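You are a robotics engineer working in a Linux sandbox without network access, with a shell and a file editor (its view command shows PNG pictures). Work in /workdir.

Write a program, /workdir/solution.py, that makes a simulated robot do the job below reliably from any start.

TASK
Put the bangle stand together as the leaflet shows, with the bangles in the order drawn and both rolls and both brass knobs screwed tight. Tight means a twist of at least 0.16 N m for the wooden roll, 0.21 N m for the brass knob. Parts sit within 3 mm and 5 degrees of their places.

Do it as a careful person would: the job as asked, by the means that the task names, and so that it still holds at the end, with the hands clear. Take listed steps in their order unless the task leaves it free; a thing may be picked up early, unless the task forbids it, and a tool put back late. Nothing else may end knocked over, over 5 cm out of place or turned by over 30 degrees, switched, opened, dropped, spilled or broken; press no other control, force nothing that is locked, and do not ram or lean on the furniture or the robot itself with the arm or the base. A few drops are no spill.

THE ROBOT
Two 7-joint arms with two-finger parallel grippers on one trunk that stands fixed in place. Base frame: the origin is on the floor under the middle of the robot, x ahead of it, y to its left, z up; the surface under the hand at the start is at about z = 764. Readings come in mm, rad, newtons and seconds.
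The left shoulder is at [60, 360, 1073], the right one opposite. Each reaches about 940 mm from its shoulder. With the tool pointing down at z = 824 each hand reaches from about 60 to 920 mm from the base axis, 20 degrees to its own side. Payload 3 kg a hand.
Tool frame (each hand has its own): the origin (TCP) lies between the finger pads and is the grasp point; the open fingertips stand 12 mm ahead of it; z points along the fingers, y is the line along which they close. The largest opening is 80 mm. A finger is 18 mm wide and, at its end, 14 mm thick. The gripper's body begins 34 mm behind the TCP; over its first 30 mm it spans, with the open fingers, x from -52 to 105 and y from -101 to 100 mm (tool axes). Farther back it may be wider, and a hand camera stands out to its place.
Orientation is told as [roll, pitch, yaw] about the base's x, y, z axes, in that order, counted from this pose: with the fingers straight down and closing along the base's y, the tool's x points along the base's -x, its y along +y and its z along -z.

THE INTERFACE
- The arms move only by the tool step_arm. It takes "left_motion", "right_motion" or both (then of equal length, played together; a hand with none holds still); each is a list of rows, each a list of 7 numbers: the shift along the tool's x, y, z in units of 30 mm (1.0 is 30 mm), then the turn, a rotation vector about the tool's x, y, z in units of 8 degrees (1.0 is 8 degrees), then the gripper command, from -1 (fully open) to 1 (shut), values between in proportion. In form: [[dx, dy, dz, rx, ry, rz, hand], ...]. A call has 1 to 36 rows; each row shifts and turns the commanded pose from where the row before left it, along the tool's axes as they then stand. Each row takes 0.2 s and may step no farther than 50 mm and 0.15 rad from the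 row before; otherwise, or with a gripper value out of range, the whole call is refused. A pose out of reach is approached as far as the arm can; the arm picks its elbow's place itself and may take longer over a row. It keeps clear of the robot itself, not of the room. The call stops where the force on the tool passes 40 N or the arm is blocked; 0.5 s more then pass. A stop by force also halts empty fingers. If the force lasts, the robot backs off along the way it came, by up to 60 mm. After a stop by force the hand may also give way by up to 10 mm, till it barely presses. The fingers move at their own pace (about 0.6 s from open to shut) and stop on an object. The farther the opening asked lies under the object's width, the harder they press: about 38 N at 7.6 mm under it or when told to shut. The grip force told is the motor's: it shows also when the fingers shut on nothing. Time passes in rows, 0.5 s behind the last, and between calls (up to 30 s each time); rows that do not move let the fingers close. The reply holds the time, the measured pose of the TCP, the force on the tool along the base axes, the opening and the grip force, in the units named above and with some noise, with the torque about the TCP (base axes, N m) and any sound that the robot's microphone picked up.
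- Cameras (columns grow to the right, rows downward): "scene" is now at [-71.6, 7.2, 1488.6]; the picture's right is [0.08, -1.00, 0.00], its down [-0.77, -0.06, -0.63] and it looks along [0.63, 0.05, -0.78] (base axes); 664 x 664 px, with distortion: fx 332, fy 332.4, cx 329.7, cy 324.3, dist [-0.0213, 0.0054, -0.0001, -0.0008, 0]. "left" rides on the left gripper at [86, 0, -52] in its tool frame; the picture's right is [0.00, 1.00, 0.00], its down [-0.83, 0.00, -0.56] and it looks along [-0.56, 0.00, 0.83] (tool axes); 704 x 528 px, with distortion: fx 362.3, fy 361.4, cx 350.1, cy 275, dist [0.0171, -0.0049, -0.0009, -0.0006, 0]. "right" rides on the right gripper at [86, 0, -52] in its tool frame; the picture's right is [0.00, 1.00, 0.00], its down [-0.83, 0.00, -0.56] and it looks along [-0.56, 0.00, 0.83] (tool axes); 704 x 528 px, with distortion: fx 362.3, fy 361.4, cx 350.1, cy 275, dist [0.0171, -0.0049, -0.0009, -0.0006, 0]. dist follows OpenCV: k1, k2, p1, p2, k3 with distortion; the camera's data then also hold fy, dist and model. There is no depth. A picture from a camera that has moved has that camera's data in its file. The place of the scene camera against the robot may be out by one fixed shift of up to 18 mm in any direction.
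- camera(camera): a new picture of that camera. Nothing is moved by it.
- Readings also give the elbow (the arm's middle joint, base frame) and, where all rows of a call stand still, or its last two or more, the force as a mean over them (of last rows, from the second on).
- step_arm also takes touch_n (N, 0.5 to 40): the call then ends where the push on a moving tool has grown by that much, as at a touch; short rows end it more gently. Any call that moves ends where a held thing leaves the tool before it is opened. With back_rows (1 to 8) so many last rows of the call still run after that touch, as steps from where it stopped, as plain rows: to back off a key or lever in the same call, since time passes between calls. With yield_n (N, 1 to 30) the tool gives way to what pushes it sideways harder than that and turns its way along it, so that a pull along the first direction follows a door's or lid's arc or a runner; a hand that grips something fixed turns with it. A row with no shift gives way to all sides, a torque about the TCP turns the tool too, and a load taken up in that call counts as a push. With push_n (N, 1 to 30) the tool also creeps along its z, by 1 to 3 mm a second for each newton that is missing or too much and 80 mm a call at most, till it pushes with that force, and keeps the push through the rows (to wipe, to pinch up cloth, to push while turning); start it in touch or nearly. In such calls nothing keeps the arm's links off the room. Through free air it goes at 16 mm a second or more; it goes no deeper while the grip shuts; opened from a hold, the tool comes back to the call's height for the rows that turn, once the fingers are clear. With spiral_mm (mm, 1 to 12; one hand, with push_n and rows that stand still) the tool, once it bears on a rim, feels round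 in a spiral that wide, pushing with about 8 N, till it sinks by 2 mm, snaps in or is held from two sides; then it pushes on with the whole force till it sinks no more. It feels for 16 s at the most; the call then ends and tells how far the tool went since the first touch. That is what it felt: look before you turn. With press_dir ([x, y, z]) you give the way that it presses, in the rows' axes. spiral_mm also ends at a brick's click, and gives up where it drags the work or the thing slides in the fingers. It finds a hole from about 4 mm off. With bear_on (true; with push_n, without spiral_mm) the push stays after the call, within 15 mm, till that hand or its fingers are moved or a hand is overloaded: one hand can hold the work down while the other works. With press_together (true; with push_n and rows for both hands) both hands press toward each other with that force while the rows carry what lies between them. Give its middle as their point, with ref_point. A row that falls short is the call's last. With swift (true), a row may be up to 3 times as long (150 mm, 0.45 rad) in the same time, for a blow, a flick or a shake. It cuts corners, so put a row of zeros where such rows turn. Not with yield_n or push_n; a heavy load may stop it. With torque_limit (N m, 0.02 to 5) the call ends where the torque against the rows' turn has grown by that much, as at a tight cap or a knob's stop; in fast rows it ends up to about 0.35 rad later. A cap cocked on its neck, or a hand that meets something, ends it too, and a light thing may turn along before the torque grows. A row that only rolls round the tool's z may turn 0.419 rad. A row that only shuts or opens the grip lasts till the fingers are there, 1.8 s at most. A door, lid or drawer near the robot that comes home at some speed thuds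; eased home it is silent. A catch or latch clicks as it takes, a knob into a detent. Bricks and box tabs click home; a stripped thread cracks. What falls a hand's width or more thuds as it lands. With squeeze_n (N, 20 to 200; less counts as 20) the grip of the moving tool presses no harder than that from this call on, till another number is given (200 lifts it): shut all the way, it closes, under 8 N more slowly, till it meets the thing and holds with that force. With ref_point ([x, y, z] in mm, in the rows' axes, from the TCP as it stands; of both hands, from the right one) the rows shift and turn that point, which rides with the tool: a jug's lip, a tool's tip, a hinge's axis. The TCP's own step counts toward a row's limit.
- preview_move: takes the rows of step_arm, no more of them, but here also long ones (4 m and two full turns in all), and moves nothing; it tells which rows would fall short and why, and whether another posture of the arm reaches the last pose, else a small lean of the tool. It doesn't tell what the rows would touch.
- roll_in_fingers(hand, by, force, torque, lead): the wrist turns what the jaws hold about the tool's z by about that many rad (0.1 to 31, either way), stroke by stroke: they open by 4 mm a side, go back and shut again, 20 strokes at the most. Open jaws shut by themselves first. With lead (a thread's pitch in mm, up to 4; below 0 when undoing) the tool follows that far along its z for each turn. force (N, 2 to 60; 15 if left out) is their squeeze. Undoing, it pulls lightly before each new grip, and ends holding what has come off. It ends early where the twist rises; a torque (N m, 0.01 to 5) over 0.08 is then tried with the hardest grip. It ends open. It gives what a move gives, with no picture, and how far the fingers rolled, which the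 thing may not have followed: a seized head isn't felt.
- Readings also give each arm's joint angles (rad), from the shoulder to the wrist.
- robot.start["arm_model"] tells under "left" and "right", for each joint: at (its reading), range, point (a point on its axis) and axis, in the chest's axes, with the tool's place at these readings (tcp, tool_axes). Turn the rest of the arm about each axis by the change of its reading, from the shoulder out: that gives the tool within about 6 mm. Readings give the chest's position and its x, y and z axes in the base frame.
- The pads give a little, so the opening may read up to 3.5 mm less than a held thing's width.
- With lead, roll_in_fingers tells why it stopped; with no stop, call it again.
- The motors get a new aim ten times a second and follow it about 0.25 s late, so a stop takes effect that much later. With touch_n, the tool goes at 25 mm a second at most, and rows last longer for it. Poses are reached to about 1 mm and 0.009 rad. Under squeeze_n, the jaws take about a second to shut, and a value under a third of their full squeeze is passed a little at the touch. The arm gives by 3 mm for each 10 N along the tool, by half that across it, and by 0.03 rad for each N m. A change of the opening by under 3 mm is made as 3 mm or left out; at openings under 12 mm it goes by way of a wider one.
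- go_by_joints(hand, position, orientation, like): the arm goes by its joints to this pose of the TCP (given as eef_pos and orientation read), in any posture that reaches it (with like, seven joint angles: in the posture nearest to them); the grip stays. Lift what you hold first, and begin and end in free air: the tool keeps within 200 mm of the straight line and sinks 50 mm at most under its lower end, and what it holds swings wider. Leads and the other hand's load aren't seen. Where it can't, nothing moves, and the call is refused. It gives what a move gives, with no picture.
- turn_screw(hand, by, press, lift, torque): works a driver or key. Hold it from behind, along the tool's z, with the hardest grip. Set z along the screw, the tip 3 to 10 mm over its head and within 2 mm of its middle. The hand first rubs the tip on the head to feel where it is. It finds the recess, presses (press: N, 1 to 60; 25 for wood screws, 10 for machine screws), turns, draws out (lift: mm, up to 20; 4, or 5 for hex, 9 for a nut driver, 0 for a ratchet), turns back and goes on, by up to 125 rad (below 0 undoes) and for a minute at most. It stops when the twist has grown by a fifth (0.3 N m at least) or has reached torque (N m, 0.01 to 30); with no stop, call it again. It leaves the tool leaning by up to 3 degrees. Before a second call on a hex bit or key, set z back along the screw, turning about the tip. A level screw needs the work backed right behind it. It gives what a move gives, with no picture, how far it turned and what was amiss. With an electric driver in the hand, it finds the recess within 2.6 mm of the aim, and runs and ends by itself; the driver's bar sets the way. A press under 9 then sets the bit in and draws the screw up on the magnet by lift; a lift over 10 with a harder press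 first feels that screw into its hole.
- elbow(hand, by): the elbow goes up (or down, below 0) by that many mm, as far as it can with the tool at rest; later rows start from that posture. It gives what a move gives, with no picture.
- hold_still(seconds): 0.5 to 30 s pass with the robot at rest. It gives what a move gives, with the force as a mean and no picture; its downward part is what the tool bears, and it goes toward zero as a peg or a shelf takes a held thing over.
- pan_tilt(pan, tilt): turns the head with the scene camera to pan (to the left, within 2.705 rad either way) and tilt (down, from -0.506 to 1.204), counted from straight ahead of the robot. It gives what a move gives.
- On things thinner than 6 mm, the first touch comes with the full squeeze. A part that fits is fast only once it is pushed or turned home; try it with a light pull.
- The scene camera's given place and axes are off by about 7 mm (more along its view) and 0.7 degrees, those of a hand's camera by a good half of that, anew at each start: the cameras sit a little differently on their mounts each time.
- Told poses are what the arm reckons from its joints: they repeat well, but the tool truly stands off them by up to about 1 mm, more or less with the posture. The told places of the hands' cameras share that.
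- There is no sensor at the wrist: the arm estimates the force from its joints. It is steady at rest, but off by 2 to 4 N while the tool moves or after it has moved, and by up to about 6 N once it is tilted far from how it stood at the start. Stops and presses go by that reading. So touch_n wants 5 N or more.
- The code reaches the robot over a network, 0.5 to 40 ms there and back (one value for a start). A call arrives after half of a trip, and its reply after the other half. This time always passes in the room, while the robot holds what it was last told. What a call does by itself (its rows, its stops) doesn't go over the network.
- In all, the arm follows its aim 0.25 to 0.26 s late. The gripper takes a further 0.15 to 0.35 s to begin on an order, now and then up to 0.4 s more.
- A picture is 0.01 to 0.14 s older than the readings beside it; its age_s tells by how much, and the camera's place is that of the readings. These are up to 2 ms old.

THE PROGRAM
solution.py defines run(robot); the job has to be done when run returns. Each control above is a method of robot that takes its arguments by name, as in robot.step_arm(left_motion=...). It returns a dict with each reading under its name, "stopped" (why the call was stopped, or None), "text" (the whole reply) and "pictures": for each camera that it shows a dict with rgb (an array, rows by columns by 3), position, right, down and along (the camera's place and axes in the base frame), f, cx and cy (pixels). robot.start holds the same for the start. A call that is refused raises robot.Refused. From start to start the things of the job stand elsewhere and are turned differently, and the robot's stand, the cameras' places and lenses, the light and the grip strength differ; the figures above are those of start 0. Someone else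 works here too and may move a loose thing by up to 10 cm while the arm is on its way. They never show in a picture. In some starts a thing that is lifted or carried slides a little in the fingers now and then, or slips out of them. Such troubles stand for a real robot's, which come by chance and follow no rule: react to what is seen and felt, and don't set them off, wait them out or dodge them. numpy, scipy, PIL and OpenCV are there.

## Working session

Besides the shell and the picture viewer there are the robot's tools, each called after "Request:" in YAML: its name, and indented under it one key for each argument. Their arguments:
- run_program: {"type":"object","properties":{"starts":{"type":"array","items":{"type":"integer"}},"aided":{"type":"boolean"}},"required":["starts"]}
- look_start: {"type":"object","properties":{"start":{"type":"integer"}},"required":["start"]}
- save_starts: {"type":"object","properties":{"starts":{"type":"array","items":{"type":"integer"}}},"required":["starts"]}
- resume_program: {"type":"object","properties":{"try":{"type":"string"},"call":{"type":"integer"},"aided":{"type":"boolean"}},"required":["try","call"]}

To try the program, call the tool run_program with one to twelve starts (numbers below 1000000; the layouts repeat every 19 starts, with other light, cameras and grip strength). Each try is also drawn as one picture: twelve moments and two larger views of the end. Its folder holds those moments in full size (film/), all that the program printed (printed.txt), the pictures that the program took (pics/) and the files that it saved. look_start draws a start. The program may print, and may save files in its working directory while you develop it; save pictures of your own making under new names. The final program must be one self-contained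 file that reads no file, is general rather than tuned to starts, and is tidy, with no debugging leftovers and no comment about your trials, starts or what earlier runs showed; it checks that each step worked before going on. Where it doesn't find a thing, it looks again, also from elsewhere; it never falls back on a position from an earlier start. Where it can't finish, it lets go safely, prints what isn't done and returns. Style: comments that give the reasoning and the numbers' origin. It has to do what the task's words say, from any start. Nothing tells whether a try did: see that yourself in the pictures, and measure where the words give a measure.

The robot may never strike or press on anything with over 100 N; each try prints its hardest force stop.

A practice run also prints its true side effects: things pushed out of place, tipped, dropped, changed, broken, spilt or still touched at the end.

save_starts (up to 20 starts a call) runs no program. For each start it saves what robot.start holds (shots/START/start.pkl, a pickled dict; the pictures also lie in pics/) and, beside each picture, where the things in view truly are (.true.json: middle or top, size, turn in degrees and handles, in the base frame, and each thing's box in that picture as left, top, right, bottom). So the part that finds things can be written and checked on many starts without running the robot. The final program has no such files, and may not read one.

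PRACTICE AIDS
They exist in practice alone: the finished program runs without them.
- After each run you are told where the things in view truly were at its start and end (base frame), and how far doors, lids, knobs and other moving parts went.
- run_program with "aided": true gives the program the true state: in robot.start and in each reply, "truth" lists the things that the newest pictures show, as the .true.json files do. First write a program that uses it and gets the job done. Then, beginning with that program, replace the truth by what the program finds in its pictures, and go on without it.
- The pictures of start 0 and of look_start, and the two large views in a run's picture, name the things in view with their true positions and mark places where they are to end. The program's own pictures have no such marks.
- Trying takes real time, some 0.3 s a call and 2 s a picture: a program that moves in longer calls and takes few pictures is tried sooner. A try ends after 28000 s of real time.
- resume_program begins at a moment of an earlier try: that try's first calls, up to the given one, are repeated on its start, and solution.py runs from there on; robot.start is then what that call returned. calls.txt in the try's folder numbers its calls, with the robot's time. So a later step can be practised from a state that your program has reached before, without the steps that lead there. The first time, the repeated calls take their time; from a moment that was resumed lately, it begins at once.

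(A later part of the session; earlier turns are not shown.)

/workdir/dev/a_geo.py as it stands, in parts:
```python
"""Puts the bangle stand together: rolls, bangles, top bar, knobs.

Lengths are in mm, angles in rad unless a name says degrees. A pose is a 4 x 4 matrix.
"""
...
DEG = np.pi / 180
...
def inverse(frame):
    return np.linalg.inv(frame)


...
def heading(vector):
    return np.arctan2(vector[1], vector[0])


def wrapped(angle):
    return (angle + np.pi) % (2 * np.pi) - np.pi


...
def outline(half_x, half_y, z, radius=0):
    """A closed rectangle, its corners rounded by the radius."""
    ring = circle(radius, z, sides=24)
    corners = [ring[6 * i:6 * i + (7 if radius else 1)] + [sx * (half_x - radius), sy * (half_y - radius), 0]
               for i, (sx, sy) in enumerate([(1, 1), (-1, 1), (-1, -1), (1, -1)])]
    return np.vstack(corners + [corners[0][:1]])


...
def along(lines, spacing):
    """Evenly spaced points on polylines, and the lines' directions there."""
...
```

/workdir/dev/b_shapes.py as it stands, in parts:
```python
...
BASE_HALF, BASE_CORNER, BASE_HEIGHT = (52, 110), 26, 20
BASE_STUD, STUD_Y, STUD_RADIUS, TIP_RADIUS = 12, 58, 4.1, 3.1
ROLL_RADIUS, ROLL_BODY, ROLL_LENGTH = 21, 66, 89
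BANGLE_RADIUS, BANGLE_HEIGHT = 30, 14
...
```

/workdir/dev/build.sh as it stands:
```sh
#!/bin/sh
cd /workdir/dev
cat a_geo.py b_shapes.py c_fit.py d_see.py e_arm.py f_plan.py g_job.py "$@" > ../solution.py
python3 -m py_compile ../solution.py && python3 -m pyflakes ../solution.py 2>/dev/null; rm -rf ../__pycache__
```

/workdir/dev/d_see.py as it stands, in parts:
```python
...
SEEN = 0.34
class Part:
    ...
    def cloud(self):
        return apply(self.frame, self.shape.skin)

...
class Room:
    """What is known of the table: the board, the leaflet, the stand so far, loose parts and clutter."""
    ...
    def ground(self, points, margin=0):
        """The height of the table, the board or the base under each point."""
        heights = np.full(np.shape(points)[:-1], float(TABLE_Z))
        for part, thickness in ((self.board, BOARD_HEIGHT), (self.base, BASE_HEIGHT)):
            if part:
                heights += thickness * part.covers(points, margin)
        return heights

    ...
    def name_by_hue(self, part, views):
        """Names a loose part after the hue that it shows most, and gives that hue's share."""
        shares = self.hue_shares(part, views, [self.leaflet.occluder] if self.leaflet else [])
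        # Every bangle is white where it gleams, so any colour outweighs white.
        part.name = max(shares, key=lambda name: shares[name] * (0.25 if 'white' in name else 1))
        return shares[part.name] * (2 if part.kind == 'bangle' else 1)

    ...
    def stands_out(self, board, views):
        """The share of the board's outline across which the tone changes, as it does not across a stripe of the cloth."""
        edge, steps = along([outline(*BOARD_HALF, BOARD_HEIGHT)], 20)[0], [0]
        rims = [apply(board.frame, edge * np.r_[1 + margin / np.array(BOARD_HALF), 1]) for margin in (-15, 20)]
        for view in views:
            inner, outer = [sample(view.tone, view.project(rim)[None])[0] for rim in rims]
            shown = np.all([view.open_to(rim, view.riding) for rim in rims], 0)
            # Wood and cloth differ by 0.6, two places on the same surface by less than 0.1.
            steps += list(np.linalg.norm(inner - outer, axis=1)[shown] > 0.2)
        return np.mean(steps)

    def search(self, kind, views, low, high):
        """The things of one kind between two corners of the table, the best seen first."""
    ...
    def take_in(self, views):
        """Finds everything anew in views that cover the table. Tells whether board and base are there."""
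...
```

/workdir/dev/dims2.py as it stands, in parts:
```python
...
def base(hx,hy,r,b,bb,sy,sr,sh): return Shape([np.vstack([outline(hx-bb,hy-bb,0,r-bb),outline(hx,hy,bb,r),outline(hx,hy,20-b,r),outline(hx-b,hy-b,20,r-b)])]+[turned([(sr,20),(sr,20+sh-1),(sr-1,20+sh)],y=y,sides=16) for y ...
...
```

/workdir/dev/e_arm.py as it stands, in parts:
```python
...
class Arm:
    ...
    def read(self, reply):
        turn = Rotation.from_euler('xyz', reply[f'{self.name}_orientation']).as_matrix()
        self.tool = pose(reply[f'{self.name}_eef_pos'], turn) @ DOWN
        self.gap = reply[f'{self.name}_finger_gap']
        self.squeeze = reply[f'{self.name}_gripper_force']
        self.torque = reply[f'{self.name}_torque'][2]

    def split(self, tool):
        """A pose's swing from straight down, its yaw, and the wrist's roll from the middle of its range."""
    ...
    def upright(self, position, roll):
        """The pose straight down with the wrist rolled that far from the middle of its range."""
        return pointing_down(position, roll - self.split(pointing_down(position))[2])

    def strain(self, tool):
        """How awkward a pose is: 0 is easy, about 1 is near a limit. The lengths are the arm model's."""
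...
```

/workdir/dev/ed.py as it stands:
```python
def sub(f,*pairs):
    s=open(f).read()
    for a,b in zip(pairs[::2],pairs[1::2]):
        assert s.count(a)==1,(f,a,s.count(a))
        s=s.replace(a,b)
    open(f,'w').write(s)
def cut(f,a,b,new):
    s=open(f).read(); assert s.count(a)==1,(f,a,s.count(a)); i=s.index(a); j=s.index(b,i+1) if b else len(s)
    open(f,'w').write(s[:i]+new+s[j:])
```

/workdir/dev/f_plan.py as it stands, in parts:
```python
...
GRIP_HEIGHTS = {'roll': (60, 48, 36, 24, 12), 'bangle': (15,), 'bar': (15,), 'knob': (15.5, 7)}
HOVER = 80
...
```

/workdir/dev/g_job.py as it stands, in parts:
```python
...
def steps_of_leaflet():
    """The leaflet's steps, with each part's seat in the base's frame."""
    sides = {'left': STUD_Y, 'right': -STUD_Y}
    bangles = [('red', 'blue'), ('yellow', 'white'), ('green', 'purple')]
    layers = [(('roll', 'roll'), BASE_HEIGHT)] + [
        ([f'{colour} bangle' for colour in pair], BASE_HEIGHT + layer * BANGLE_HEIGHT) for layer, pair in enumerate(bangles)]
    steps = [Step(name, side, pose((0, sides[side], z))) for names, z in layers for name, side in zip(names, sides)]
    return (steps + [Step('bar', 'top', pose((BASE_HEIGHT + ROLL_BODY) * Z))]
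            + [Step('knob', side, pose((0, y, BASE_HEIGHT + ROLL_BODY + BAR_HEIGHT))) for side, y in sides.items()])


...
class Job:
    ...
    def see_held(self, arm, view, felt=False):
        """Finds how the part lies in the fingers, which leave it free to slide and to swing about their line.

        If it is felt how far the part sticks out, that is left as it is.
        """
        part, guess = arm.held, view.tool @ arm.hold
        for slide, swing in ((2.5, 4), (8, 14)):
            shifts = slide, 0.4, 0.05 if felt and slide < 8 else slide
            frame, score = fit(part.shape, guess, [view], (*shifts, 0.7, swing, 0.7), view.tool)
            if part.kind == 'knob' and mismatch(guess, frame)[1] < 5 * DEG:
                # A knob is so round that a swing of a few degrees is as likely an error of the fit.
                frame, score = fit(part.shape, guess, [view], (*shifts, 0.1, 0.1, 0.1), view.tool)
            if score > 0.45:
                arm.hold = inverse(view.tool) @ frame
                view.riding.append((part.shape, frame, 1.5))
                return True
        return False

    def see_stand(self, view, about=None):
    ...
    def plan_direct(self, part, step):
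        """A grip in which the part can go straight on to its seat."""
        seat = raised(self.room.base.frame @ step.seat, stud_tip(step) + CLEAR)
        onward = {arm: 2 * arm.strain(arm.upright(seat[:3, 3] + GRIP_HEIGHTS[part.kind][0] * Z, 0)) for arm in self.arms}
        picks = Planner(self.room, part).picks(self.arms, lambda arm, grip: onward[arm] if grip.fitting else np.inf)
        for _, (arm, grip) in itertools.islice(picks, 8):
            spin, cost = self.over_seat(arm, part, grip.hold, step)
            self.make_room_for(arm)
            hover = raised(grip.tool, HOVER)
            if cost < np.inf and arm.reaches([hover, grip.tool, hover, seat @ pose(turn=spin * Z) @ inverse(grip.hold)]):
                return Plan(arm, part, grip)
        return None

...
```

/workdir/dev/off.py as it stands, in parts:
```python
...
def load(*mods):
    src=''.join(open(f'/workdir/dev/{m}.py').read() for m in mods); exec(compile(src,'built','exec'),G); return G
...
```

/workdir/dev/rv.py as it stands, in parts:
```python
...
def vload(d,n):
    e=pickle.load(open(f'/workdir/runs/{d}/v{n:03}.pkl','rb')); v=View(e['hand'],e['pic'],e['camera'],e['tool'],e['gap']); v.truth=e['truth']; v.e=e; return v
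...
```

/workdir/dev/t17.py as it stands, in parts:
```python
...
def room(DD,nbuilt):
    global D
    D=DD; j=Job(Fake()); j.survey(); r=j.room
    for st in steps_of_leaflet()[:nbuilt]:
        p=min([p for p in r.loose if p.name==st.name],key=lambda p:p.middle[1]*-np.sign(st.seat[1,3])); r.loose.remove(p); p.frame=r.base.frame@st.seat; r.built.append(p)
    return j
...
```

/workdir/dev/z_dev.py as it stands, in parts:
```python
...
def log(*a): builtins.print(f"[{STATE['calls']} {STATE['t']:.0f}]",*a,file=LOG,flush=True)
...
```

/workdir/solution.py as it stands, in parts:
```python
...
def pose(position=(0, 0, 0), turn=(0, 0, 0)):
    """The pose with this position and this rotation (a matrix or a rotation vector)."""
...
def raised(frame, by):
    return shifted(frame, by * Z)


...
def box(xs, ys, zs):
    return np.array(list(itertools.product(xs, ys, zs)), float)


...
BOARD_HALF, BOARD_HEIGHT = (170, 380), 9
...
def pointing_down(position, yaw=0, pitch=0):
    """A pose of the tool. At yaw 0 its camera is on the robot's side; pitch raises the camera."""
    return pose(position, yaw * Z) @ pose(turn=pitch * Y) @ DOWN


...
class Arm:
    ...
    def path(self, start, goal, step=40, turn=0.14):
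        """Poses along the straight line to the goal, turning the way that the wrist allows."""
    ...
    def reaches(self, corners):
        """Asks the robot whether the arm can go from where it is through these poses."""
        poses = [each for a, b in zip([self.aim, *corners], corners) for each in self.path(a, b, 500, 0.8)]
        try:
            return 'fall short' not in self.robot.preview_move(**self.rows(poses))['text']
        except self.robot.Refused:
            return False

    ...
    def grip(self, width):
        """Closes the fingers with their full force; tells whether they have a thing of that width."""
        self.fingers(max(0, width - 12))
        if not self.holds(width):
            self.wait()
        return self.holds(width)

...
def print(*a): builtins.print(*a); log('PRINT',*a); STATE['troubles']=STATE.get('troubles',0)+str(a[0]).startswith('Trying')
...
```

```bash
cd /workdir/dev; export OMP_NUM_THREADS=1 OPENBLAS_NUM_THREADS=1; python3 - <<'E'
from ed import *
sub('g_job.py','''        part, guess = arm.held, view.tool @ arm.hold
        for slide''','''        part, guess, found = arm.held, view.tool @ arm.hold, []
        for slide''','''            if score > 0.45:
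                arm.hold = inverse(view.tool) @ frame
                view.riding.append((part.shape, frame, 1.5))
                return True
        return False
''','''            found.append((frame, score))
            # The wider search is only needed if the part is not plainly where it was.
            if score > 0.45:
                break
        frame, score = max(found, key=lambda each: each[1])
        if score > SEEN:
            arm.hold = inverse(view.tool) @ frame
            view.riding.append((part.shape, frame, 1.5))
        return score > SEEN
''')
sub('d_see.py','''        edge, steps = along([outline(*BOARD_HALF, BOARD_HEIGHT)], 20)[0], [0]
''','''        edge, steps = along([outline(*BOARD_HALF, BOARD_HEIGHT)], 20)[0], []
''','''        return np.mean(steps)
''','''        return sum(steps) / max(len(steps), 1)
''','''"""The share of the board's outline across which the tone changes, as it does not across a stripe of the cloth."""''','''"""The share of the board's outline across which the tone changes; across a stripe of the cloth it does not."""''')
sub('a_geo.py','''"""Puts the bangle stand together: rolls, bangles, top bar, knobs.

''','''"""Puts the bangle stand together as the leaflet shows: rolls, bangles, top bar, knobs.

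The hands' cameras survey the table, and the parts' shapes are fitted to the edges in the pictures.
Each part is fetched (if need be, set upright or handed over by way of a free spot), lined up with
its stud, put on and checked; rolls and knobs are screwed until they take the twist asked for.
When a step goes wrong, the hands are emptied and the table is surveyed anew.

''')
E
./build.sh; awk 'length>122' ../solution.py | cut -c1-150; grep -n -i "start [0-9]\|trial\|run [0-9]\|earlier\|debug\|open(\|pickle\|truth\|TODO" ../solution.py; wc ../solution.py; python3 t14.py 3 5 | grep -v "take\|set \|via" | cut -c1-150
```

```text
        turn = wrapped(2 * heading(guess[:3, 0]) - 2 * heading(self.base.frame[:3, 0])) / 2 + heading(self.base.frame[:3, 0])
        """The part's pose when it lies level on what is under its middle and, at an edge, when it has tipped over that."""
        frame, score = max(((frame, score * (self.name_by_hue(Part('base', frame), views) > 0.3)) for frame, score in fits),
                then = min(arm.strain(arm.upright(at, 0)) + arm.strain(arm.upright(seat[:3, 3] + 40 * Z, 0)) for arm in arms)
        ([f'{colour} bangle' for colour in pair], BASE_HEIGHT + layer * BANGLE_HEIGHT) for layer, pair in enumerate(bangles)]
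        if arm.hold[2, 2] > -np.cos(12 * DEG) or np.hypot(*tcp[:2]) > (20 if part.kind == 'bar' else 6) or not -3 < tcp[2] < 8:
 1891 12552 99750 ../solution.py
/workdir/runs/015_start193
calls 265 rows 1408 cpu 22
/workdir/runs/015_start194
calls 258 rows 1474 cpu 19
```

```bash
cd /workdir/dev; export OMP_NUM_THREADS=1 OPENBLAS_NUM_THREADS=1; python3 - <<'E'
from ed import *
sub('d_see.py','''        turn = wrapped(2 * heading(guess[:3, 0]) - 2 * heading(self.base.frame[:3, 0])) / 2 + heading(self.base.frame[:3, 0])
''','''        before = heading(self.base.frame[:3, 0])
        turn = before + wrapped(2 * (heading(guess[:3, 0]) - before)) / 2
''','''"""The part's pose when it lies level on what is under its middle and, at an edge, when it has tipped over that."""''',
'''"""The part's poses at rest: level on what is under its middle and, at an edge, tipped over that edge."""''',
'''        frame, score = max(((frame, score * (self.name_by_hue(Part('base', frame), views) > 0.3)) for frame, score in fits),
                           key=lambda result: result[1])
''','''        fits = [(frame, score * (self.name_by_hue(Part('base', frame), views) > 0.3)) for frame, score in fits]
        frame, score = max(fits, key=lambda result: result[1])
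''')
sub('f_plan.py','''                then = min(arm.strain(arm.upright(at, 0)) + arm.strain(arm.upright(seat[:3, 3] + 40 * Z, 0)) for arm in arms)
''','''                then = min(sum(arm.strain(arm.upright(end, 0)) for end in (at, seat[:3, 3] + 40 * Z)) for arm in arms)
''')
sub('g_job.py','''    layers = [(('roll', 'roll'), BASE_HEIGHT)] + [
        ([f'{colour} bangle' for colour in pair], BASE_HEIGHT + layer * BANGLE_HEIGHT) for layer, pair in enumerate(bangles)]
''','''    layers = [(('roll', 'roll'), BASE_HEIGHT)]
    for layer, pair in enumerate(bangles):
        layers.append(([f'{colour} bangle' for colour in pair], BASE_HEIGHT + layer * BANGLE_HEIGHT))
''','''        if arm.hold[2, 2] > -np.cos(12 * DEG) or np.hypot(*tcp[:2]) > (20 if part.kind == 'bar' else 6) or not -3 < tcp[2] < 8:
''','''        off_middle = np.hypot(*tcp[:2]) > (20 if part.kind == 'bar' else 6)
        if arm.hold[2, 2] > -np.cos(12 * DEG) or off_middle or not -3 < tcp[2] < 8:
''')
E
./build.sh; awk 'length>120{print FILENAME": "$0}' [a-g]_*.py | cut -c1-170; python3 t14.py 3 4 | grep -v "take\|set \|via" | cut -c1-150
```

```text
b_shapes.py:     fingers = [box((-9, 9), (0, 14.5), (-8, 12)), box((-10, 10), (2, 21), (-15, -8)), box((-11, 11), (6, 27), (-34, -15))]
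d_see.py:         _, labels, boxes, _ = cv2.connectedComponentsWithStats(cv2.morphologyEx(marked, cv2.MORPH_CLOSE, np.ones((3, 3))))
f_plan.py:                 yield 1.5, frame @ pointing_down((0, 0, ROLL_BODY + 12), spin * DEG, pitch * DEG), 2 * STUD_RADIUS, False
f_plan.py:             if tree.query(cloud[:, :2])[0].min() < 10 or np.ptp(self.room.ground(cloud, 4) + self.room.ground(cloud, -4)):
g_job.py:         onward = {arm: 2 * arm.strain(arm.upright(seat[:3, 3] + GRIP_HEIGHTS[part.kind][0] * Z, 0)) for arm in self.arms}
g_job.py:             if cost < np.inf and arm.reaches([hover, grip.tool, hover, seat @ pose(turn=spin * Z) @ inverse(grip.hold)]):
g_job.py:             if sum(other.name == part.name for other in self.room.loose) < sum(step.name == part.name for step in steps):
/workdir/runs/015_start193
calls 265 rows 1408 cpu 25
```

```bash
cd /workdir/dev; export OMP_NUM_THREADS=1 OPENBLAS_NUM_THREADS=1; python3 - <<'E'
from ed import *
sub('b_shapes.py','''box((-10, 10), (2, 21), (-15, -8)), box((-11, 11), (6, 27), (-34, -15))]''','''box((-10, 10), (2, 21), (-15, -8)),
               box((-11, 11), (6, 27), (-34, -15))]''')
sub('d_see.py','''        _, labels, boxes, _ = cv2.connectedComponentsWithStats(cv2.morphologyEx(marked, cv2.MORPH_CLOSE, np.ones((3, 3))))
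''','''        marked = cv2.morphologyEx(marked, cv2.MORPH_CLOSE, np.ones((3, 3)))
        _, labels, boxes, _ = cv2.connectedComponentsWithStats(marked)
''')
sub('f_plan.py','''                yield 1.5, frame @ pointing_down((0, 0, ROLL_BODY + 12), spin * DEG, pitch * DEG), 2 * STUD_RADIUS, False
''','''                tool = frame @ pointing_down((0, 0, ROLL_BODY + 12), spin * DEG, pitch * DEG)
                yield 1.5, tool, 2 * STUD_RADIUS, False
''','''            if tree.query(cloud[:, :2])[0].min() < 10 or np.ptp(self.room.ground(cloud, 4) + self.room.ground(cloud, -4)):
''','''            uneven = np.ptp(self.room.ground(cloud, 4) + self.room.ground(cloud, -4))
            if uneven or tree.query(cloud[:, :2])[0].min() < 10:
''')
sub('g_job.py','''        onward = {arm: 2 * arm.strain(arm.upright(seat[:3, 3] + GRIP_HEIGHTS[part.kind][0] * Z, 0)) for arm in self.arms}
''','''        tcp = seat[:3, 3] + GRIP_HEIGHTS[part.kind][0] * Z
        onward = {arm: 2 * arm.strain(arm.upright(tcp, 0)) for arm in self.arms}
''','''            hover = raised(grip.tool, HOVER)
            if cost < np.inf and arm.reaches([hover, grip.tool, hover, seat @ pose(turn=spin * Z) @ inverse(grip.hold)]):
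''','''            hover, goal = raised(grip.tool, HOVER), seat @ pose(turn=spin * Z) @ inverse(grip.hold)
            if cost < np.inf and arm.reaches([hover, grip.tool, hover, goal]):
''','''            if sum(other.name == part.name for other in self.room.loose) < sum(step.name == part.name for step in steps):
''','''            needed = sum(step.name == part.name for step in steps)
            if sum(other.name == part.name for other in self.room.loose) < needed:
''')
E
./build.sh; awk 'length>120{print FILENAME": "$0}' [a-g]_*.py | cut -c1-170; python3 t14.py 3 4 | grep -v "take\|set \|via" | cut -c1-150; cat > /tmp/s1.py <<'E'
import sys; sys.path.insert(0,'/workdir/dev')
from rv import *
for d in ('025_start263','026_start271'):
    V=[vload(d,n) for n in range(1,5)]; r=Room(); print(r.take_in(V),np.round(r.board.middle),len(r.loose),len(r.clutter))
E
python3 /tmp/s1.py; tail -4 ../solution.py; mkdir -p bak31; cp [a-g]_*.py bak31/; md5sum ../solution.py
```

```text
/workdir/runs/015_start193
calls 265 rows 1408 cpu 25
True [579. -32. 768.] 11 21564
True [680.  19. 768.] 11 16776


def run(robot):
    Job(robot).run()
d80e83024357f79dc3e1594c8b382e73  ../solution.py
```

Request:
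run_program:
  starts: [304,312,314,317]
  aided: false

```text
start 304: the program ran to its end; ended at 1613 s after 1271 calls; force stops 0; side effects: none; picture: runs/032_start304/film.png
truly, at the start (base frame, mm): bangle stand base middle [595.0, 70.0, 789.0], turned -90.0 degrees; top bar middle [715.0, 70.0, 779.0], turned -90.0 degrees; red bangle middle [610.0, -110.0, 780.0], turned -90.0 degrees; yellow bangle middle [520.0, 345.0, 780.0], turned -90.0 degrees; green bangle middle [559.0, -221.0, 780.0], turned -29.0 degrees; blue bangle middle [610.0, 250.0, 780.0], turned -90.0 degrees; white bangle middle [444.0, -228.0, 777.0], turned 134.0 degrees; purple bangle middle [615.0, 345.0, 780.0], turned -90.0 degrees; wooden roll middle [726.0, 260.0, 794.0], turned 176.0 degrees; wooden roll middle [750.0, -106.0, 794.0], turned -174.0 degrees; brass knob middle [705.0, 320.0, 783.0], turned -90.0 degrees; brass knob middle [705.0, -180.0, 783.0], turned -90.0 degrees; rubber mallet middle [710.0, -400.0, 793.0], turned 6.0 degrees; right tool box catch middle [688.0, -577.0, 896.0], turned to 0.0 degrees (shut 0.0, open 100.0); bangle stand kit board middle [630.0, 70.0, 768.0], turned -90.0 degrees; yellow t-shirt middle [426.0, -578.0, 775.0], its own corners (two of the hem, then the upper outer ends) [[536.0, -550.0, 777.0], [535.0, -625.0, 772.0], [456.0, -644.0, 773.0], [456.0, -514.0, 775.0]], the middle of its top edge [538.0, -573.0, 773.0], 29% lying open
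truly, at the end (base frame, mm): bangle stand base middle [598.0, 70.0, 789.0], turned -89.0 degrees; top bar middle [598.0, 70.0, 865.0], turned -90.0 degrees; red bangle middle [598.0, 128.0, 800.0], turned -47.0 degrees; yellow bangle middle [598.0, 128.0, 814.0], turned -163.0 degrees; green bangle middle [597.0, 128.0, 828.0], turned 52.0 degrees; blue bangle middle [598.0, 13.0, 800.0], turned -126.0 degrees; white bangle middle [598.0, 12.0, 814.0], turned -124.0 degrees; purple bangle middle [598.0, 13.0, 828.0], turned 174.0 degrees; wooden roll middle [597.0, 128.0, 838.0], turned 52.0 degrees; wooden roll middle [599.0, 12.0, 838.0], turned -100.0 degrees; brass knob middle [598.0, 128.0, 882.0], turned -21.0 degrees; brass knob middle [599.0, 12.0, 882.0], turned 112.0 degrees; yellow t-shirt middle [426.0, -578.0, 775.0], its own corners (two of the hem, then the upper outer ends) [[536.0, -550.0, 777.0], [535.0, -625.0, 772.0], [456.0, -644.0, 773.0], [456.0, -514.0, 775.0]], the middle of its top edge [538.0, -573.0, 773.0], 29% lying open; right tool box catch middle [688.0, -577.0, 896.0], turned to 0.0 degrees (shut 0.0, open 100.0)
truly, parts that move: right tool box catch turns from 0 (shut) to 100 (open) degrees: 0 at the start, 0 to 0 on the way, 0 at the end
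The left roll took twists of 0.2 0.55 0.36 N m.
The right roll took twists of 0.32 0.36 N m.
Trying again, as the fingers did not get the knob.
The left knob took twists of 0.2 0.26 0.25 0.31 N m.
The right knob took twists of 0.36 0.35 N m.

start 312: the program ran to its end; ended at 1638 s after 1288 calls; force stops 0; side effects: none; picture: runs/032_start312/film.png
truly, at the start (base frame, mm): bangle stand base middle [695.0, -80.0, 789.0], turned -90.0 degrees; top bar middle [866.0, -82.0, 779.0], turned 75.0 degrees; red bangle middle [710.0, -260.0, 780.0], turned -90.0 degrees; yellow bangle middle [620.0, 195.0, 780.0], turned -90.0 degrees; green bangle middle [542.0, -370.0, 777.0], turned 1.0 degrees; blue bangle middle [710.0, 100.0, 780.0], turned -90.0 degrees; white bangle middle [505.0, -282.0, 771.0], turned 94.0 degrees; purple bangle middle [715.0, 195.0, 780.0], turned -90.0 degrees; wooden roll middle [805.0, 104.0, 794.0], turned -149.0 degrees; wooden roll middle [872.0, -223.0, 794.0], turned -161.0 degrees; brass knob middle [805.0, 170.0, 783.0], turned -90.0 degrees; brass knob middle [805.0, -330.0, 783.0], turned -90.0 degrees; bangle stand kit board middle [730.0, -80.0, 768.0], turned -90.0 degrees
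truly, at the end (base frame, mm): bangle stand base middle [702.0, -77.0, 789.0], turned -92.0 degrees; top bar middle [702.0, -78.0, 865.0], turned 88.0 degrees; red bangle middle [704.0, -19.0, 800.0], turned -132.0 degrees; yellow bangle middle [704.0, -19.0, 814.0], turned -165.0 degrees; green bangle middle [703.0, -20.0, 828.0], turned 83.0 degrees; blue bangle middle [700.0, -135.0, 800.0], turned -29.0 degrees; white bangle middle [700.0, -135.0, 814.0], turned 157.0 degrees; purple bangle middle [701.0, -135.0, 828.0], turned -133.0 degrees; wooden roll middle [704.0, -19.0, 838.0], turned -34.0 degrees; wooden roll middle [700.0, -135.0, 838.0], turned 118.0 degrees; brass knob middle [704.0, -19.0, 882.0], turned -45.0 degrees; brass knob middle [700.0, -135.0, 882.0], turned 95.0 degrees; yellow t-shirt middle [526.0, -728.0, 775.0], its own corners (two of the hem, then the upper outer ends) [[636.0, -700.0, 777.0], [635.0, -775.0, 772.0], [556.0, -794.0, 773.0], [555.0, -664.0, 775.0]], the middle of its top edge [638.0, -723.0, 773.0], 29% lying open
truly, parts that move: right tool box catch turns from 0 (shut) to 100 (open) degrees: 0 at the start, 0 to 0 on the way, 0 at the end
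The left roll took twists of 0.24 0.31 N m.
The right roll took twists of 0.34 0.48 N m.
Trying again, as the fingers did not get the purple bangle.
The left knob took twists of 0.3 0.34 N m.
The right knob took twists of 0.43 0.32 N m.

start 314: the program ran to its end; ended at 1535 s after 1190 calls; force stops 0; side effects: none; picture: runs/032_start314/film.png
truly, at the start (base frame, mm): bangle stand base middle [693.0, -26.0, 789.0], turned -89.0 degrees; top bar middle [813.0, -23.0, 779.0], turned -89.0 degrees; red bangle middle [712.0, -206.0, 780.0], turned -89.0 degrees; yellow bangle middle [612.0, 247.0, 780.0], turned -89.0 degrees; green bangle middle [593.0, -345.0, 780.0], turned 53.0 degrees; blue bangle middle [704.0, 154.0, 780.0], turned -89.0 degrees; white bangle middle [585.0, -188.0, 780.0], turned -69.0 degrees; purple bangle middle [707.0, 249.0, 780.0], turned -89.0 degrees; wooden roll middle [872.0, 16.0, 794.0], turned 146.0 degrees; wooden roll middle [795.0, 152.0, 794.0], turned 152.0 degrees; brass knob middle [797.0, 226.0, 783.0], turned -89.0 degrees; brass knob middle [809.0, -274.0, 783.0], turned -89.0 degrees; bangle stand kit board middle [728.0, -26.0, 768.0], turned -89.0 degrees
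truly, at the end (base frame, mm): bangle stand base middle [700.0, -31.0, 789.0], turned -92.0 degrees; top bar middle [699.0, -30.0, 865.0], turned -91.0 degrees; red bangle middle [701.0, 28.0, 800.0], turned -129.0 degrees; yellow bangle middle [702.0, 27.0, 814.0], turned -153.0 degrees; green bangle middle [702.0, 28.0, 828.0], turned 56.0 degrees; blue bangle middle [697.0, -89.0, 800.0], turned -135.0 degrees; white bangle middle [698.0, -88.0, 814.0], turned 4.0 degrees; purple bangle middle [697.0, -88.0, 828.0], turned -165.0 degrees; wooden roll middle [697.0, -89.0, 838.0], turned -135.0 degrees; wooden roll middle [702.0, 27.0, 838.0], turned 23.0 degrees; brass knob middle [702.0, 27.0, 882.0], turned -35.0 degrees; brass knob middle [697.0, -89.0, 882.0], turned 98.0 degrees; yellow t-shirt middle [526.0, -678.0, 775.0], its own corners (two of the hem, then the upper outer ends) [[636.0, -650.0, 777.0], [635.0, -725.0, 772.0], [556.0, -744.0, 773.0], [555.0, -614.0, 775.0]], the middle of its top edge [638.0, -673.0, 773.0], 29% lying open
truly, parts that move: right tool box catch turns from 0 (shut) to 100 (open) degrees: 0 at the start, 0 to 0 on the way, 0 at the end
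The left roll took twists of 0.32 0.39 N m.
The right roll took twists of 0.36 0.34 N m.
The left knob took twists of 0.42 0.42 N m.
The right knob took twists of 0.38 0.44 N m.

start 317: the program ran to its end; ended at 1547 s after 1177 calls; force stops 0; side effects: none; picture: runs/032_start317/film.png
truly, at the start (base frame, mm): bangle stand base middle [532.0, -134.0, 789.0], turned -91.0 degrees; top bar middle [714.0, -100.0, 779.0], turned -96.0 degrees; red bangle middle [545.0, -314.0, 780.0], turned -91.0 degrees; yellow bangle middle [461.0, 142.0, 780.0], turned -91.0 degrees; green bangle middle [421.0, -406.0, 780.0], turned -132.0 degrees; blue bangle middle [549.0, 46.0, 780.0], turned -91.0 degrees; white bangle middle [407.0, -297.0, 780.0], turned 161.0 degrees; purple bangle middle [556.0, 141.0, 780.0], turned -91.0 degrees; wooden roll middle [651.0, 45.0, 794.0], turned 158.0 degrees; wooden roll middle [709.0, -355.0, 794.0], turned 98.0 degrees; brass knob middle [645.0, 115.0, 783.0], turned -91.0 degrees; brass knob middle [639.0, -385.0, 783.0], turned -91.0 degrees; bangle stand kit board middle [567.0, -134.0, 768.0], turned -91.0 degrees
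truly, at the end (base frame, mm): bangle stand base middle [534.0, -136.0, 789.0], turned -90.0 degrees; top bar middle [535.0, -136.0, 865.0], turned -91.0 degrees; red bangle middle [535.0, -78.0, 800.0], turned -131.0 degrees; yellow bangle middle [535.0, -78.0, 814.0], turned -152.0 degrees; green bangle middle [535.0, -78.0, 828.0], turned -45.0 degrees; blue bangle middle [533.0, -194.0, 800.0], turned -60.0 degrees; white bangle middle [534.0, -194.0, 814.0], turned -135.0 degrees; purple bangle middle [534.0, -194.0, 828.0], turned -55.0 degrees; wooden roll middle [535.0, -78.0, 838.0], turned 57.0 degrees; wooden roll middle [534.0, -194.0, 838.0], turned -19.0 degrees; brass knob middle [535.0, -78.0, 882.0], turned -59.0 degrees; brass knob middle [534.0, -194.0, 882.0], turned 95.0 degrees; clear screwdriver middle [583.0, 654.0, 770.0], turned -87.0 degrees; yellow t-shirt middle [377.0, -777.0, 775.0], its own corners (two of the hem, then the upper outer ends) [[486.0, -750.0, 777.0], [485.0, -825.0, 772.0], [406.0, -844.0, 773.0], [406.0, -714.0, 775.0]], the middle of its top edge [488.0, -773.0, 773.0], 29% lying open
truly, parts that move: right tool box catch turns from 0 (shut) to 100 (open) degrees: 0 at the start, 0 to 0 on the way, 0 at the end
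The left roll took twists of 0.22 0.48 N m.
The right roll took twists of 0.31 0.36 N m.
The left knob took twists of 0.31 0.26 N m.
The right knob took twists of 0.32 0.24 0.29 N m.
```

```bash
cd /workdir/runs; python3 - <<'E'
import glob,re,pickle,numpy as np
for d in ['026_start268','026_start267','026_start271','026_start282']:
    step=None; Tz=[]; out=[]
    print(d)
    L=open(d+'/log.txt').read().split('\n')
    for i,l in enumerate(L):
        w=l.split()
        if len(w)<3: continue
        if w[2]=='STEP': step=w[3]+' '+w[4]
        if w[2]=='look': n=int(w[3])
        if w[2]=='.':
            m=re.search(r'Tz (\S+) g (\S+) (\S+)',l)
            if "'push_n': 20" in l: Tz.append(float(m[1])); g=m[3]
        if w[2]=='TWIST' and 'knob' in step:
            r=[]
            for k in (n,n+1):
                e=pickle.load(open(f'{d}/v{k:03}.pkl','rb')); T=e['truth']; p=e['tool'][:3,3]
                kn=min([t for t in T if 'knob' in t['name']],key=lambda t:np.linalg.norm(t['centre']-p)); b=[t for t in T if 'base' in t['name']][0]
                r.append((kn['yaw'],b['yaw']))
            print(' ',step,w[3],'zero',w[5],'grip',g,Tz,'knob/base yaw',r)
        if w[2]=='TWIST': Tz=[]
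E
```

```text
026_start268
  knob left 0.06 zero -0.01 grip 24.4 [-0.04, -0.11, -0.05, 0.01, 0.02, -0.06, 0.04, 0.0] knob/base yaw [(136.0, -92.0), (118.0, -93.0)]
  knob left 0.35 zero 0.0 grip 24.0 [0.06, -0.01, 0.18, 0.28, 0.25, 0.19, 0.27, 0.34] knob/base yaw [(-36.0, -92.0), (-39.0, -93.0)]
  knob left 0.21 zero 0.01 grip 23.3 [-0.08, -0.02, 0.06, 0.1, 0.17, 0.11, 0.13, 0.05] knob/base yaw [(-38.0, -92.0), (-39.0, -93.0)]
  knob left 0.22 zero 0.01 grip 24.4 [-0.04, 0.09, 0.14, 0.16, 0.02, 0.08, 0.06, 0.13] knob/base yaw [(-39.0, -92.0), (-39.0, -92.0)]
  knob left 0.44 zero -0.18 grip 23.3 [0.11, 0.36] knob/base yaw [(-38.0, -91.0), (-39.0, -91.0)]
  knob right 0.33 zero 0.16 grip 24.0 [0.22, 0.43, 0.29, 0.37, 0.4, 0.41, 0.46, 0.35] knob/base yaw [(104.0, -91.0), (102.0, -91.0)]
  knob right 0.34 zero 0.16 grip 23.9 [0.08, 0.33, 0.39, 0.26, 0.29, 0.27, 0.3, 0.2] knob/base yaw [(103.0, -90.0), (103.0, -90.0)]
026_start267
  knob left 0.37 zero 0.0 grip 26.9 [0.07, 0.17, 0.15, 0.23, 0.48] knob/base yaw [(-46.0, -89.0), (-48.0, -89.0)]
  knob left 0.30 zero 0.0 grip 27.2 [0.03, 0.13, 0.38] knob/base yaw [(-48.0, -89.0), (-48.0, -89.0)]
  knob right 0.28 zero 0.04 grip 27.2 [0.13, 0.16, 0.21, 0.33, 0.33, 0.23, 0.29, 0.29] knob/base yaw [(117.0, -90.0), (115.0, -90.0)]
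  knob right 0.30 zero 0.14 grip 26.7 [0.08, 0.18, 0.42, 0.39, 0.39, 0.41, 0.38, 0.39] knob/base yaw [(116.0, -89.0), (115.0, -89.0)]
026_start271
  knob left 0.43 zero 0.0 grip 27.0 [0.12, 0.14, 0.28, 0.35, 0.33, 0.3, 0.42] knob/base yaw [(60.0, -92.0), (58.0, -92.0)]
  knob left 0.41 zero -0.01 grip 27.3 [-0.05, -0.01, 0.17, 0.38] knob/base yaw [(58.0, -92.0), (56.0, -93.0)]
  knob right 0.34 zero 0.14 grip 26.8 [0.36, 0.32, 0.38, 0.21, 0.43, 0.42, 0.42, 0.46] knob/base yaw [(106.0, -92.0), (106.0, -91.0)]
  knob right 0.27 zero 0.05 grip 27.2 [0.06, 0.3, 0.39, 0.41] knob/base yaw [(101.0, -92.0), (101.0, -92.0)]
026_start282
  knob left 0.33 zero 0.08 grip 32.1 [0.05, 0.21, 0.27, 0.39, 0.41, 0.45] knob/base yaw [(-40.0, -91.0), (-43.0, -91.0)]
  knob left 0.42 zero 0.04 grip 32.2 [0.2, 0.11, 0.05, 0.14, 0.37, 0.36, 0.4] knob/base yaw [(-43.0, -91.0), (-44.0, -92.0)]
  knob right 0.29 zero 0.27 grip 32.3 [0.24, 0.15, 0.3, 0.31, 0.34, 0.39, 0.53, 0.51] knob/base yaw [(105.0, -91.0), (104.0, -91.0)]
  knob right 0.39 zero 0.13 grip 31.0 [0.26, 0.16, 0.42, 0.55] knob/base yaw [(105.0, -90.0), (104.0, -90.0)]
```

```bash
cd /workdir/runs; cat /tmp/tw2.py | head -30; python3 - <<'E'
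import glob,re,pickle,numpy as np
for d in sorted(glob.glob('01[789]_*')+glob.glob('02[3456]_*')):
    step=None; Tz=[]; P={'knob':[],'roll':[]}; Gp=[]; slow=[]
    L=open(d+'/log.txt').read().split('\n')
    for i,l in enumerate(L):
        w=l.split()
        if len(w)<3: continue
        if w[2]=='STEP': step=w[3]
        if w[2]=='look': n=int(w[3])
        if w[2]=='.':
            m=re.search(r'Tz (\S+) g (\S+) (\S+)',l)
            if "'push_n': 20" in l: Tz.append(float(m[1])); g=float(m[3])
            last=float(m[1])
        if w[2]=='TWIST' and step in P and len(w)>5:
            try:
                r=[]
                for k in (n,n+1):
                    e=pickle.load(open(f'{d}/v{k:03}.pkl','rb')); T=e['truth']; p=e['tool'][:3,3]
                    kn=min([t for t in T if step in t['name']],key=lambda t:np.linalg.norm(t['centre']-p)); b=[t for t in T if 'base' in t['name']][0]
                    r.append((kn['yaw'],b['yaw']))
            except Exception: continue
            rel=(r[1][0]-r[1][1]-r[0][0]+r[0][1]+180)%360-180
            if abs(rel)<=3: P[step]+=[(t-(float(w[5])+last)/2,r[1][1]-r[0][1]) for t in (Tz[3:] or Tz[-1:])]; Gp.append(g)
        if w[2]=='TWIST': Tz=[]
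    if Gp: print(d[-3:],'grip %.0f'%np.mean(Gp),*[f"{k} n{len(v)} mean {np.mean(v,0)[0]:.2f} sd {np.std(v,0)[0]:.2f} baseturn {np.mean(v,0)[1]:.1f} |" for k,v in P.items() if v])
E
```

```text
import re,glob,sys
import numpy as np
for D in sorted(sum((glob.glob(f'/workdir/runs/{p}_*') for p in sys.argv[1:]),[])):
    step=None;seq=[];last=None;k=0
    for l in open(D+'/log.txt'):
        m=re.search(r'STEP (\w+) (\w+)',l)
        if m: step=(m[1],m[2]);k=0
        m=re.search(r" Tz (\S+) g (\S+) (\S+)",l)
        if m:
            last=float(m[1])
            if "{'push_n': 20}" in l: seq.append([float(x) for x in m.groups()])
        m=re.search(r'TWIST (\S+) zero (\S+)',l)
        if m:
            z=(float(m[2])+last)/2; k+=1
            if k<5: print(D[-3:],step[0][0]+step[1][0],f'F{seq[0][2]:.0f} dz{last-float(m[2]):+.2f}',' '.join(f'{100*(s[0]-z):.0f}' for s in seq))
            seq=[]
210 grip 29 knob n3 mean 0.24 sd 0.09 baseturn 0.0 | roll n1 mean 0.30 sd 0.00 baseturn -1.0 |
211 grip 42 knob n7 mean 0.27 sd 0.06 baseturn 0.0 | roll n2 mean 0.40 sd 0.03 baseturn -1.0 |
212 grip 37 knob n4 mean 0.28 sd 0.06 baseturn 0.0 | roll n1 mean 0.46 sd 0.00 baseturn 0.0 |
213 grip 36 knob n2 mean 0.35 sd 0.05 baseturn 0.0 | roll n1 mean 0.39 sd 0.00 baseturn -2.0 |
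214 grip 41 knob n5 mean 0.34 sd 0.07 baseturn 0.6 |
219 grip 31 knob n12 mean 0.33 sd 0.07 baseturn -0.8 |
220 grip 23 roll n5 mean 0.30 sd 0.07 baseturn -1.0 |
222 grip 32 knob n3 mean 0.35 sd 0.04 baseturn 0.0 | roll n1 mean 0.54 sd 0.00 baseturn 0.0 |
217 grip 31 knob n34 mean 0.23 sd 0.09 baseturn -0.6 | roll n2 mean 0.25 sd 0.05 baseturn 0.0 |
218 grip 34 roll n1 mean 0.53 sd 0.00 baseturn -3.0 |
224 grip 31 knob n6 mean 0.25 sd 0.21 baseturn 0.3 | roll n2 mean 0.26 sd 0.05 baseturn 0.0 |
227 grip 27 knob n1 mean 0.38 sd 0.00 baseturn 0.0 | roll n1 mean 0.35 sd 0.00 baseturn 0.0 |
228 grip 44 roll n2 mean 0.38 sd 0.10 baseturn -0.5 |
234 grip 22 knob n56 mean 0.20 sd 0.10 baseturn -0.5 | roll n1 mean 0.42 sd 0.00 baseturn 0.0 |
235 grip 33 knob n2 mean 0.36 sd 0.05 baseturn 0.0 | roll n2 mean 0.29 sd 0.02 baseturn 0.0 |
239 grip 25 knob n46 mean 0.21 sd 0.08 baseturn 0.1 | roll n2 mean 0.32 sd 0.03 baseturn -1.5 |
240 grip 30 knob n12 mean 0.30 sd 0.06 baseturn -0.1 | roll n3 mean 0.45 sd 0.17 baseturn -0.7 |
242 grip 41 knob n10 mean 0.23 sd 0.10 baseturn -0.6 | roll n1 mean 0.32 sd 0.00 baseturn 0.0 |
244 grip 42 roll n2 mean 0.37 sd 0.05 baseturn -1.0 |
245 grip 33 roll n2 mean 0.46 sd 0.01 baseturn -1.0 |
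250 grip 44 knob n7 mean 0.22 sd 0.14 baseturn -0.1 | roll n2 mean 0.31 sd 0.02 baseturn 0.0 |
254 grip 37 knob n9 mean 0.19 sd 0.13 baseturn 0.0 | roll n4 mean 0.38 sd 0.05 baseturn -0.5 |
263 grip 39 roll n5 mean 0.31 sd 0.09 baseturn -0.8 |
264 grip 38 knob n20 mean 0.19 sd 0.13 baseturn -0.2 | roll n7 mean 0.36 sd 0.07 baseturn -1.6 |
267 grip 27 knob n13 mean 0.26 sd 0.06 baseturn 0.0 | roll n3 mean 0.34 sd 0.03 baseturn -0.7 |
268 grip 24 knob n26 mean 0.22 sd 0.08 baseturn -0.4 | roll n3 mean 0.38 sd 0.10 baseturn -0.3 |
271 grip 27 knob n11 mean 0.31 sd 0.08 baseturn 0.4 | roll n4 mean 0.38 sd 0.12 baseturn -1.2 |
282 grip 32 knob n13 mean 0.27 sd 0.11 baseturn -0.3 | roll n4 mean 0.36 sd 0.07 baseturn -0.5 |
```

```bash
cd /workdir; md5sum solution.py; wc -l solution.py; ls dev runs | tail -80
```

```text
d80e83024357f79dc3e1594c8b382e73  solution.py
1900 solution.py
008_start56
008_start75
009_start100
009_start101
009_start103
009_start110
009_start95
009_start96
009_start97
009_start98
010_start95
010_start96
010_start97
010_start98
011_start23
011_start26
011_start28
011_start33
012_start26
013_start26
014_start26
015_start190
015_start191
015_start192
015_start193
015_start194
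015_start195
015_start196
015_start197
015_start198
015_start199
015_start200
015_start201
016_start202
016_start203
016_start204
016_start205
016_start206
016_start207
016_start208
017_start210
017_start211
017_start212
017_start213
018_start214
018_start219
018_start220
018_start222
019_start217
019_start218
019_start224
019_start227
020_start227
021_start227
022_start227
023_start228
023_start234
023_start235
023_start239
024_start240
024_start242
024_start244
024_start245
025_start250
025_start254
025_start263
025_start264
026_start267
026_start268
026_start271
026_start282
027_start268
028_start268
029_start268
030_start268
031_start268
032_start304
032_start312
032_start314
032_start317
```

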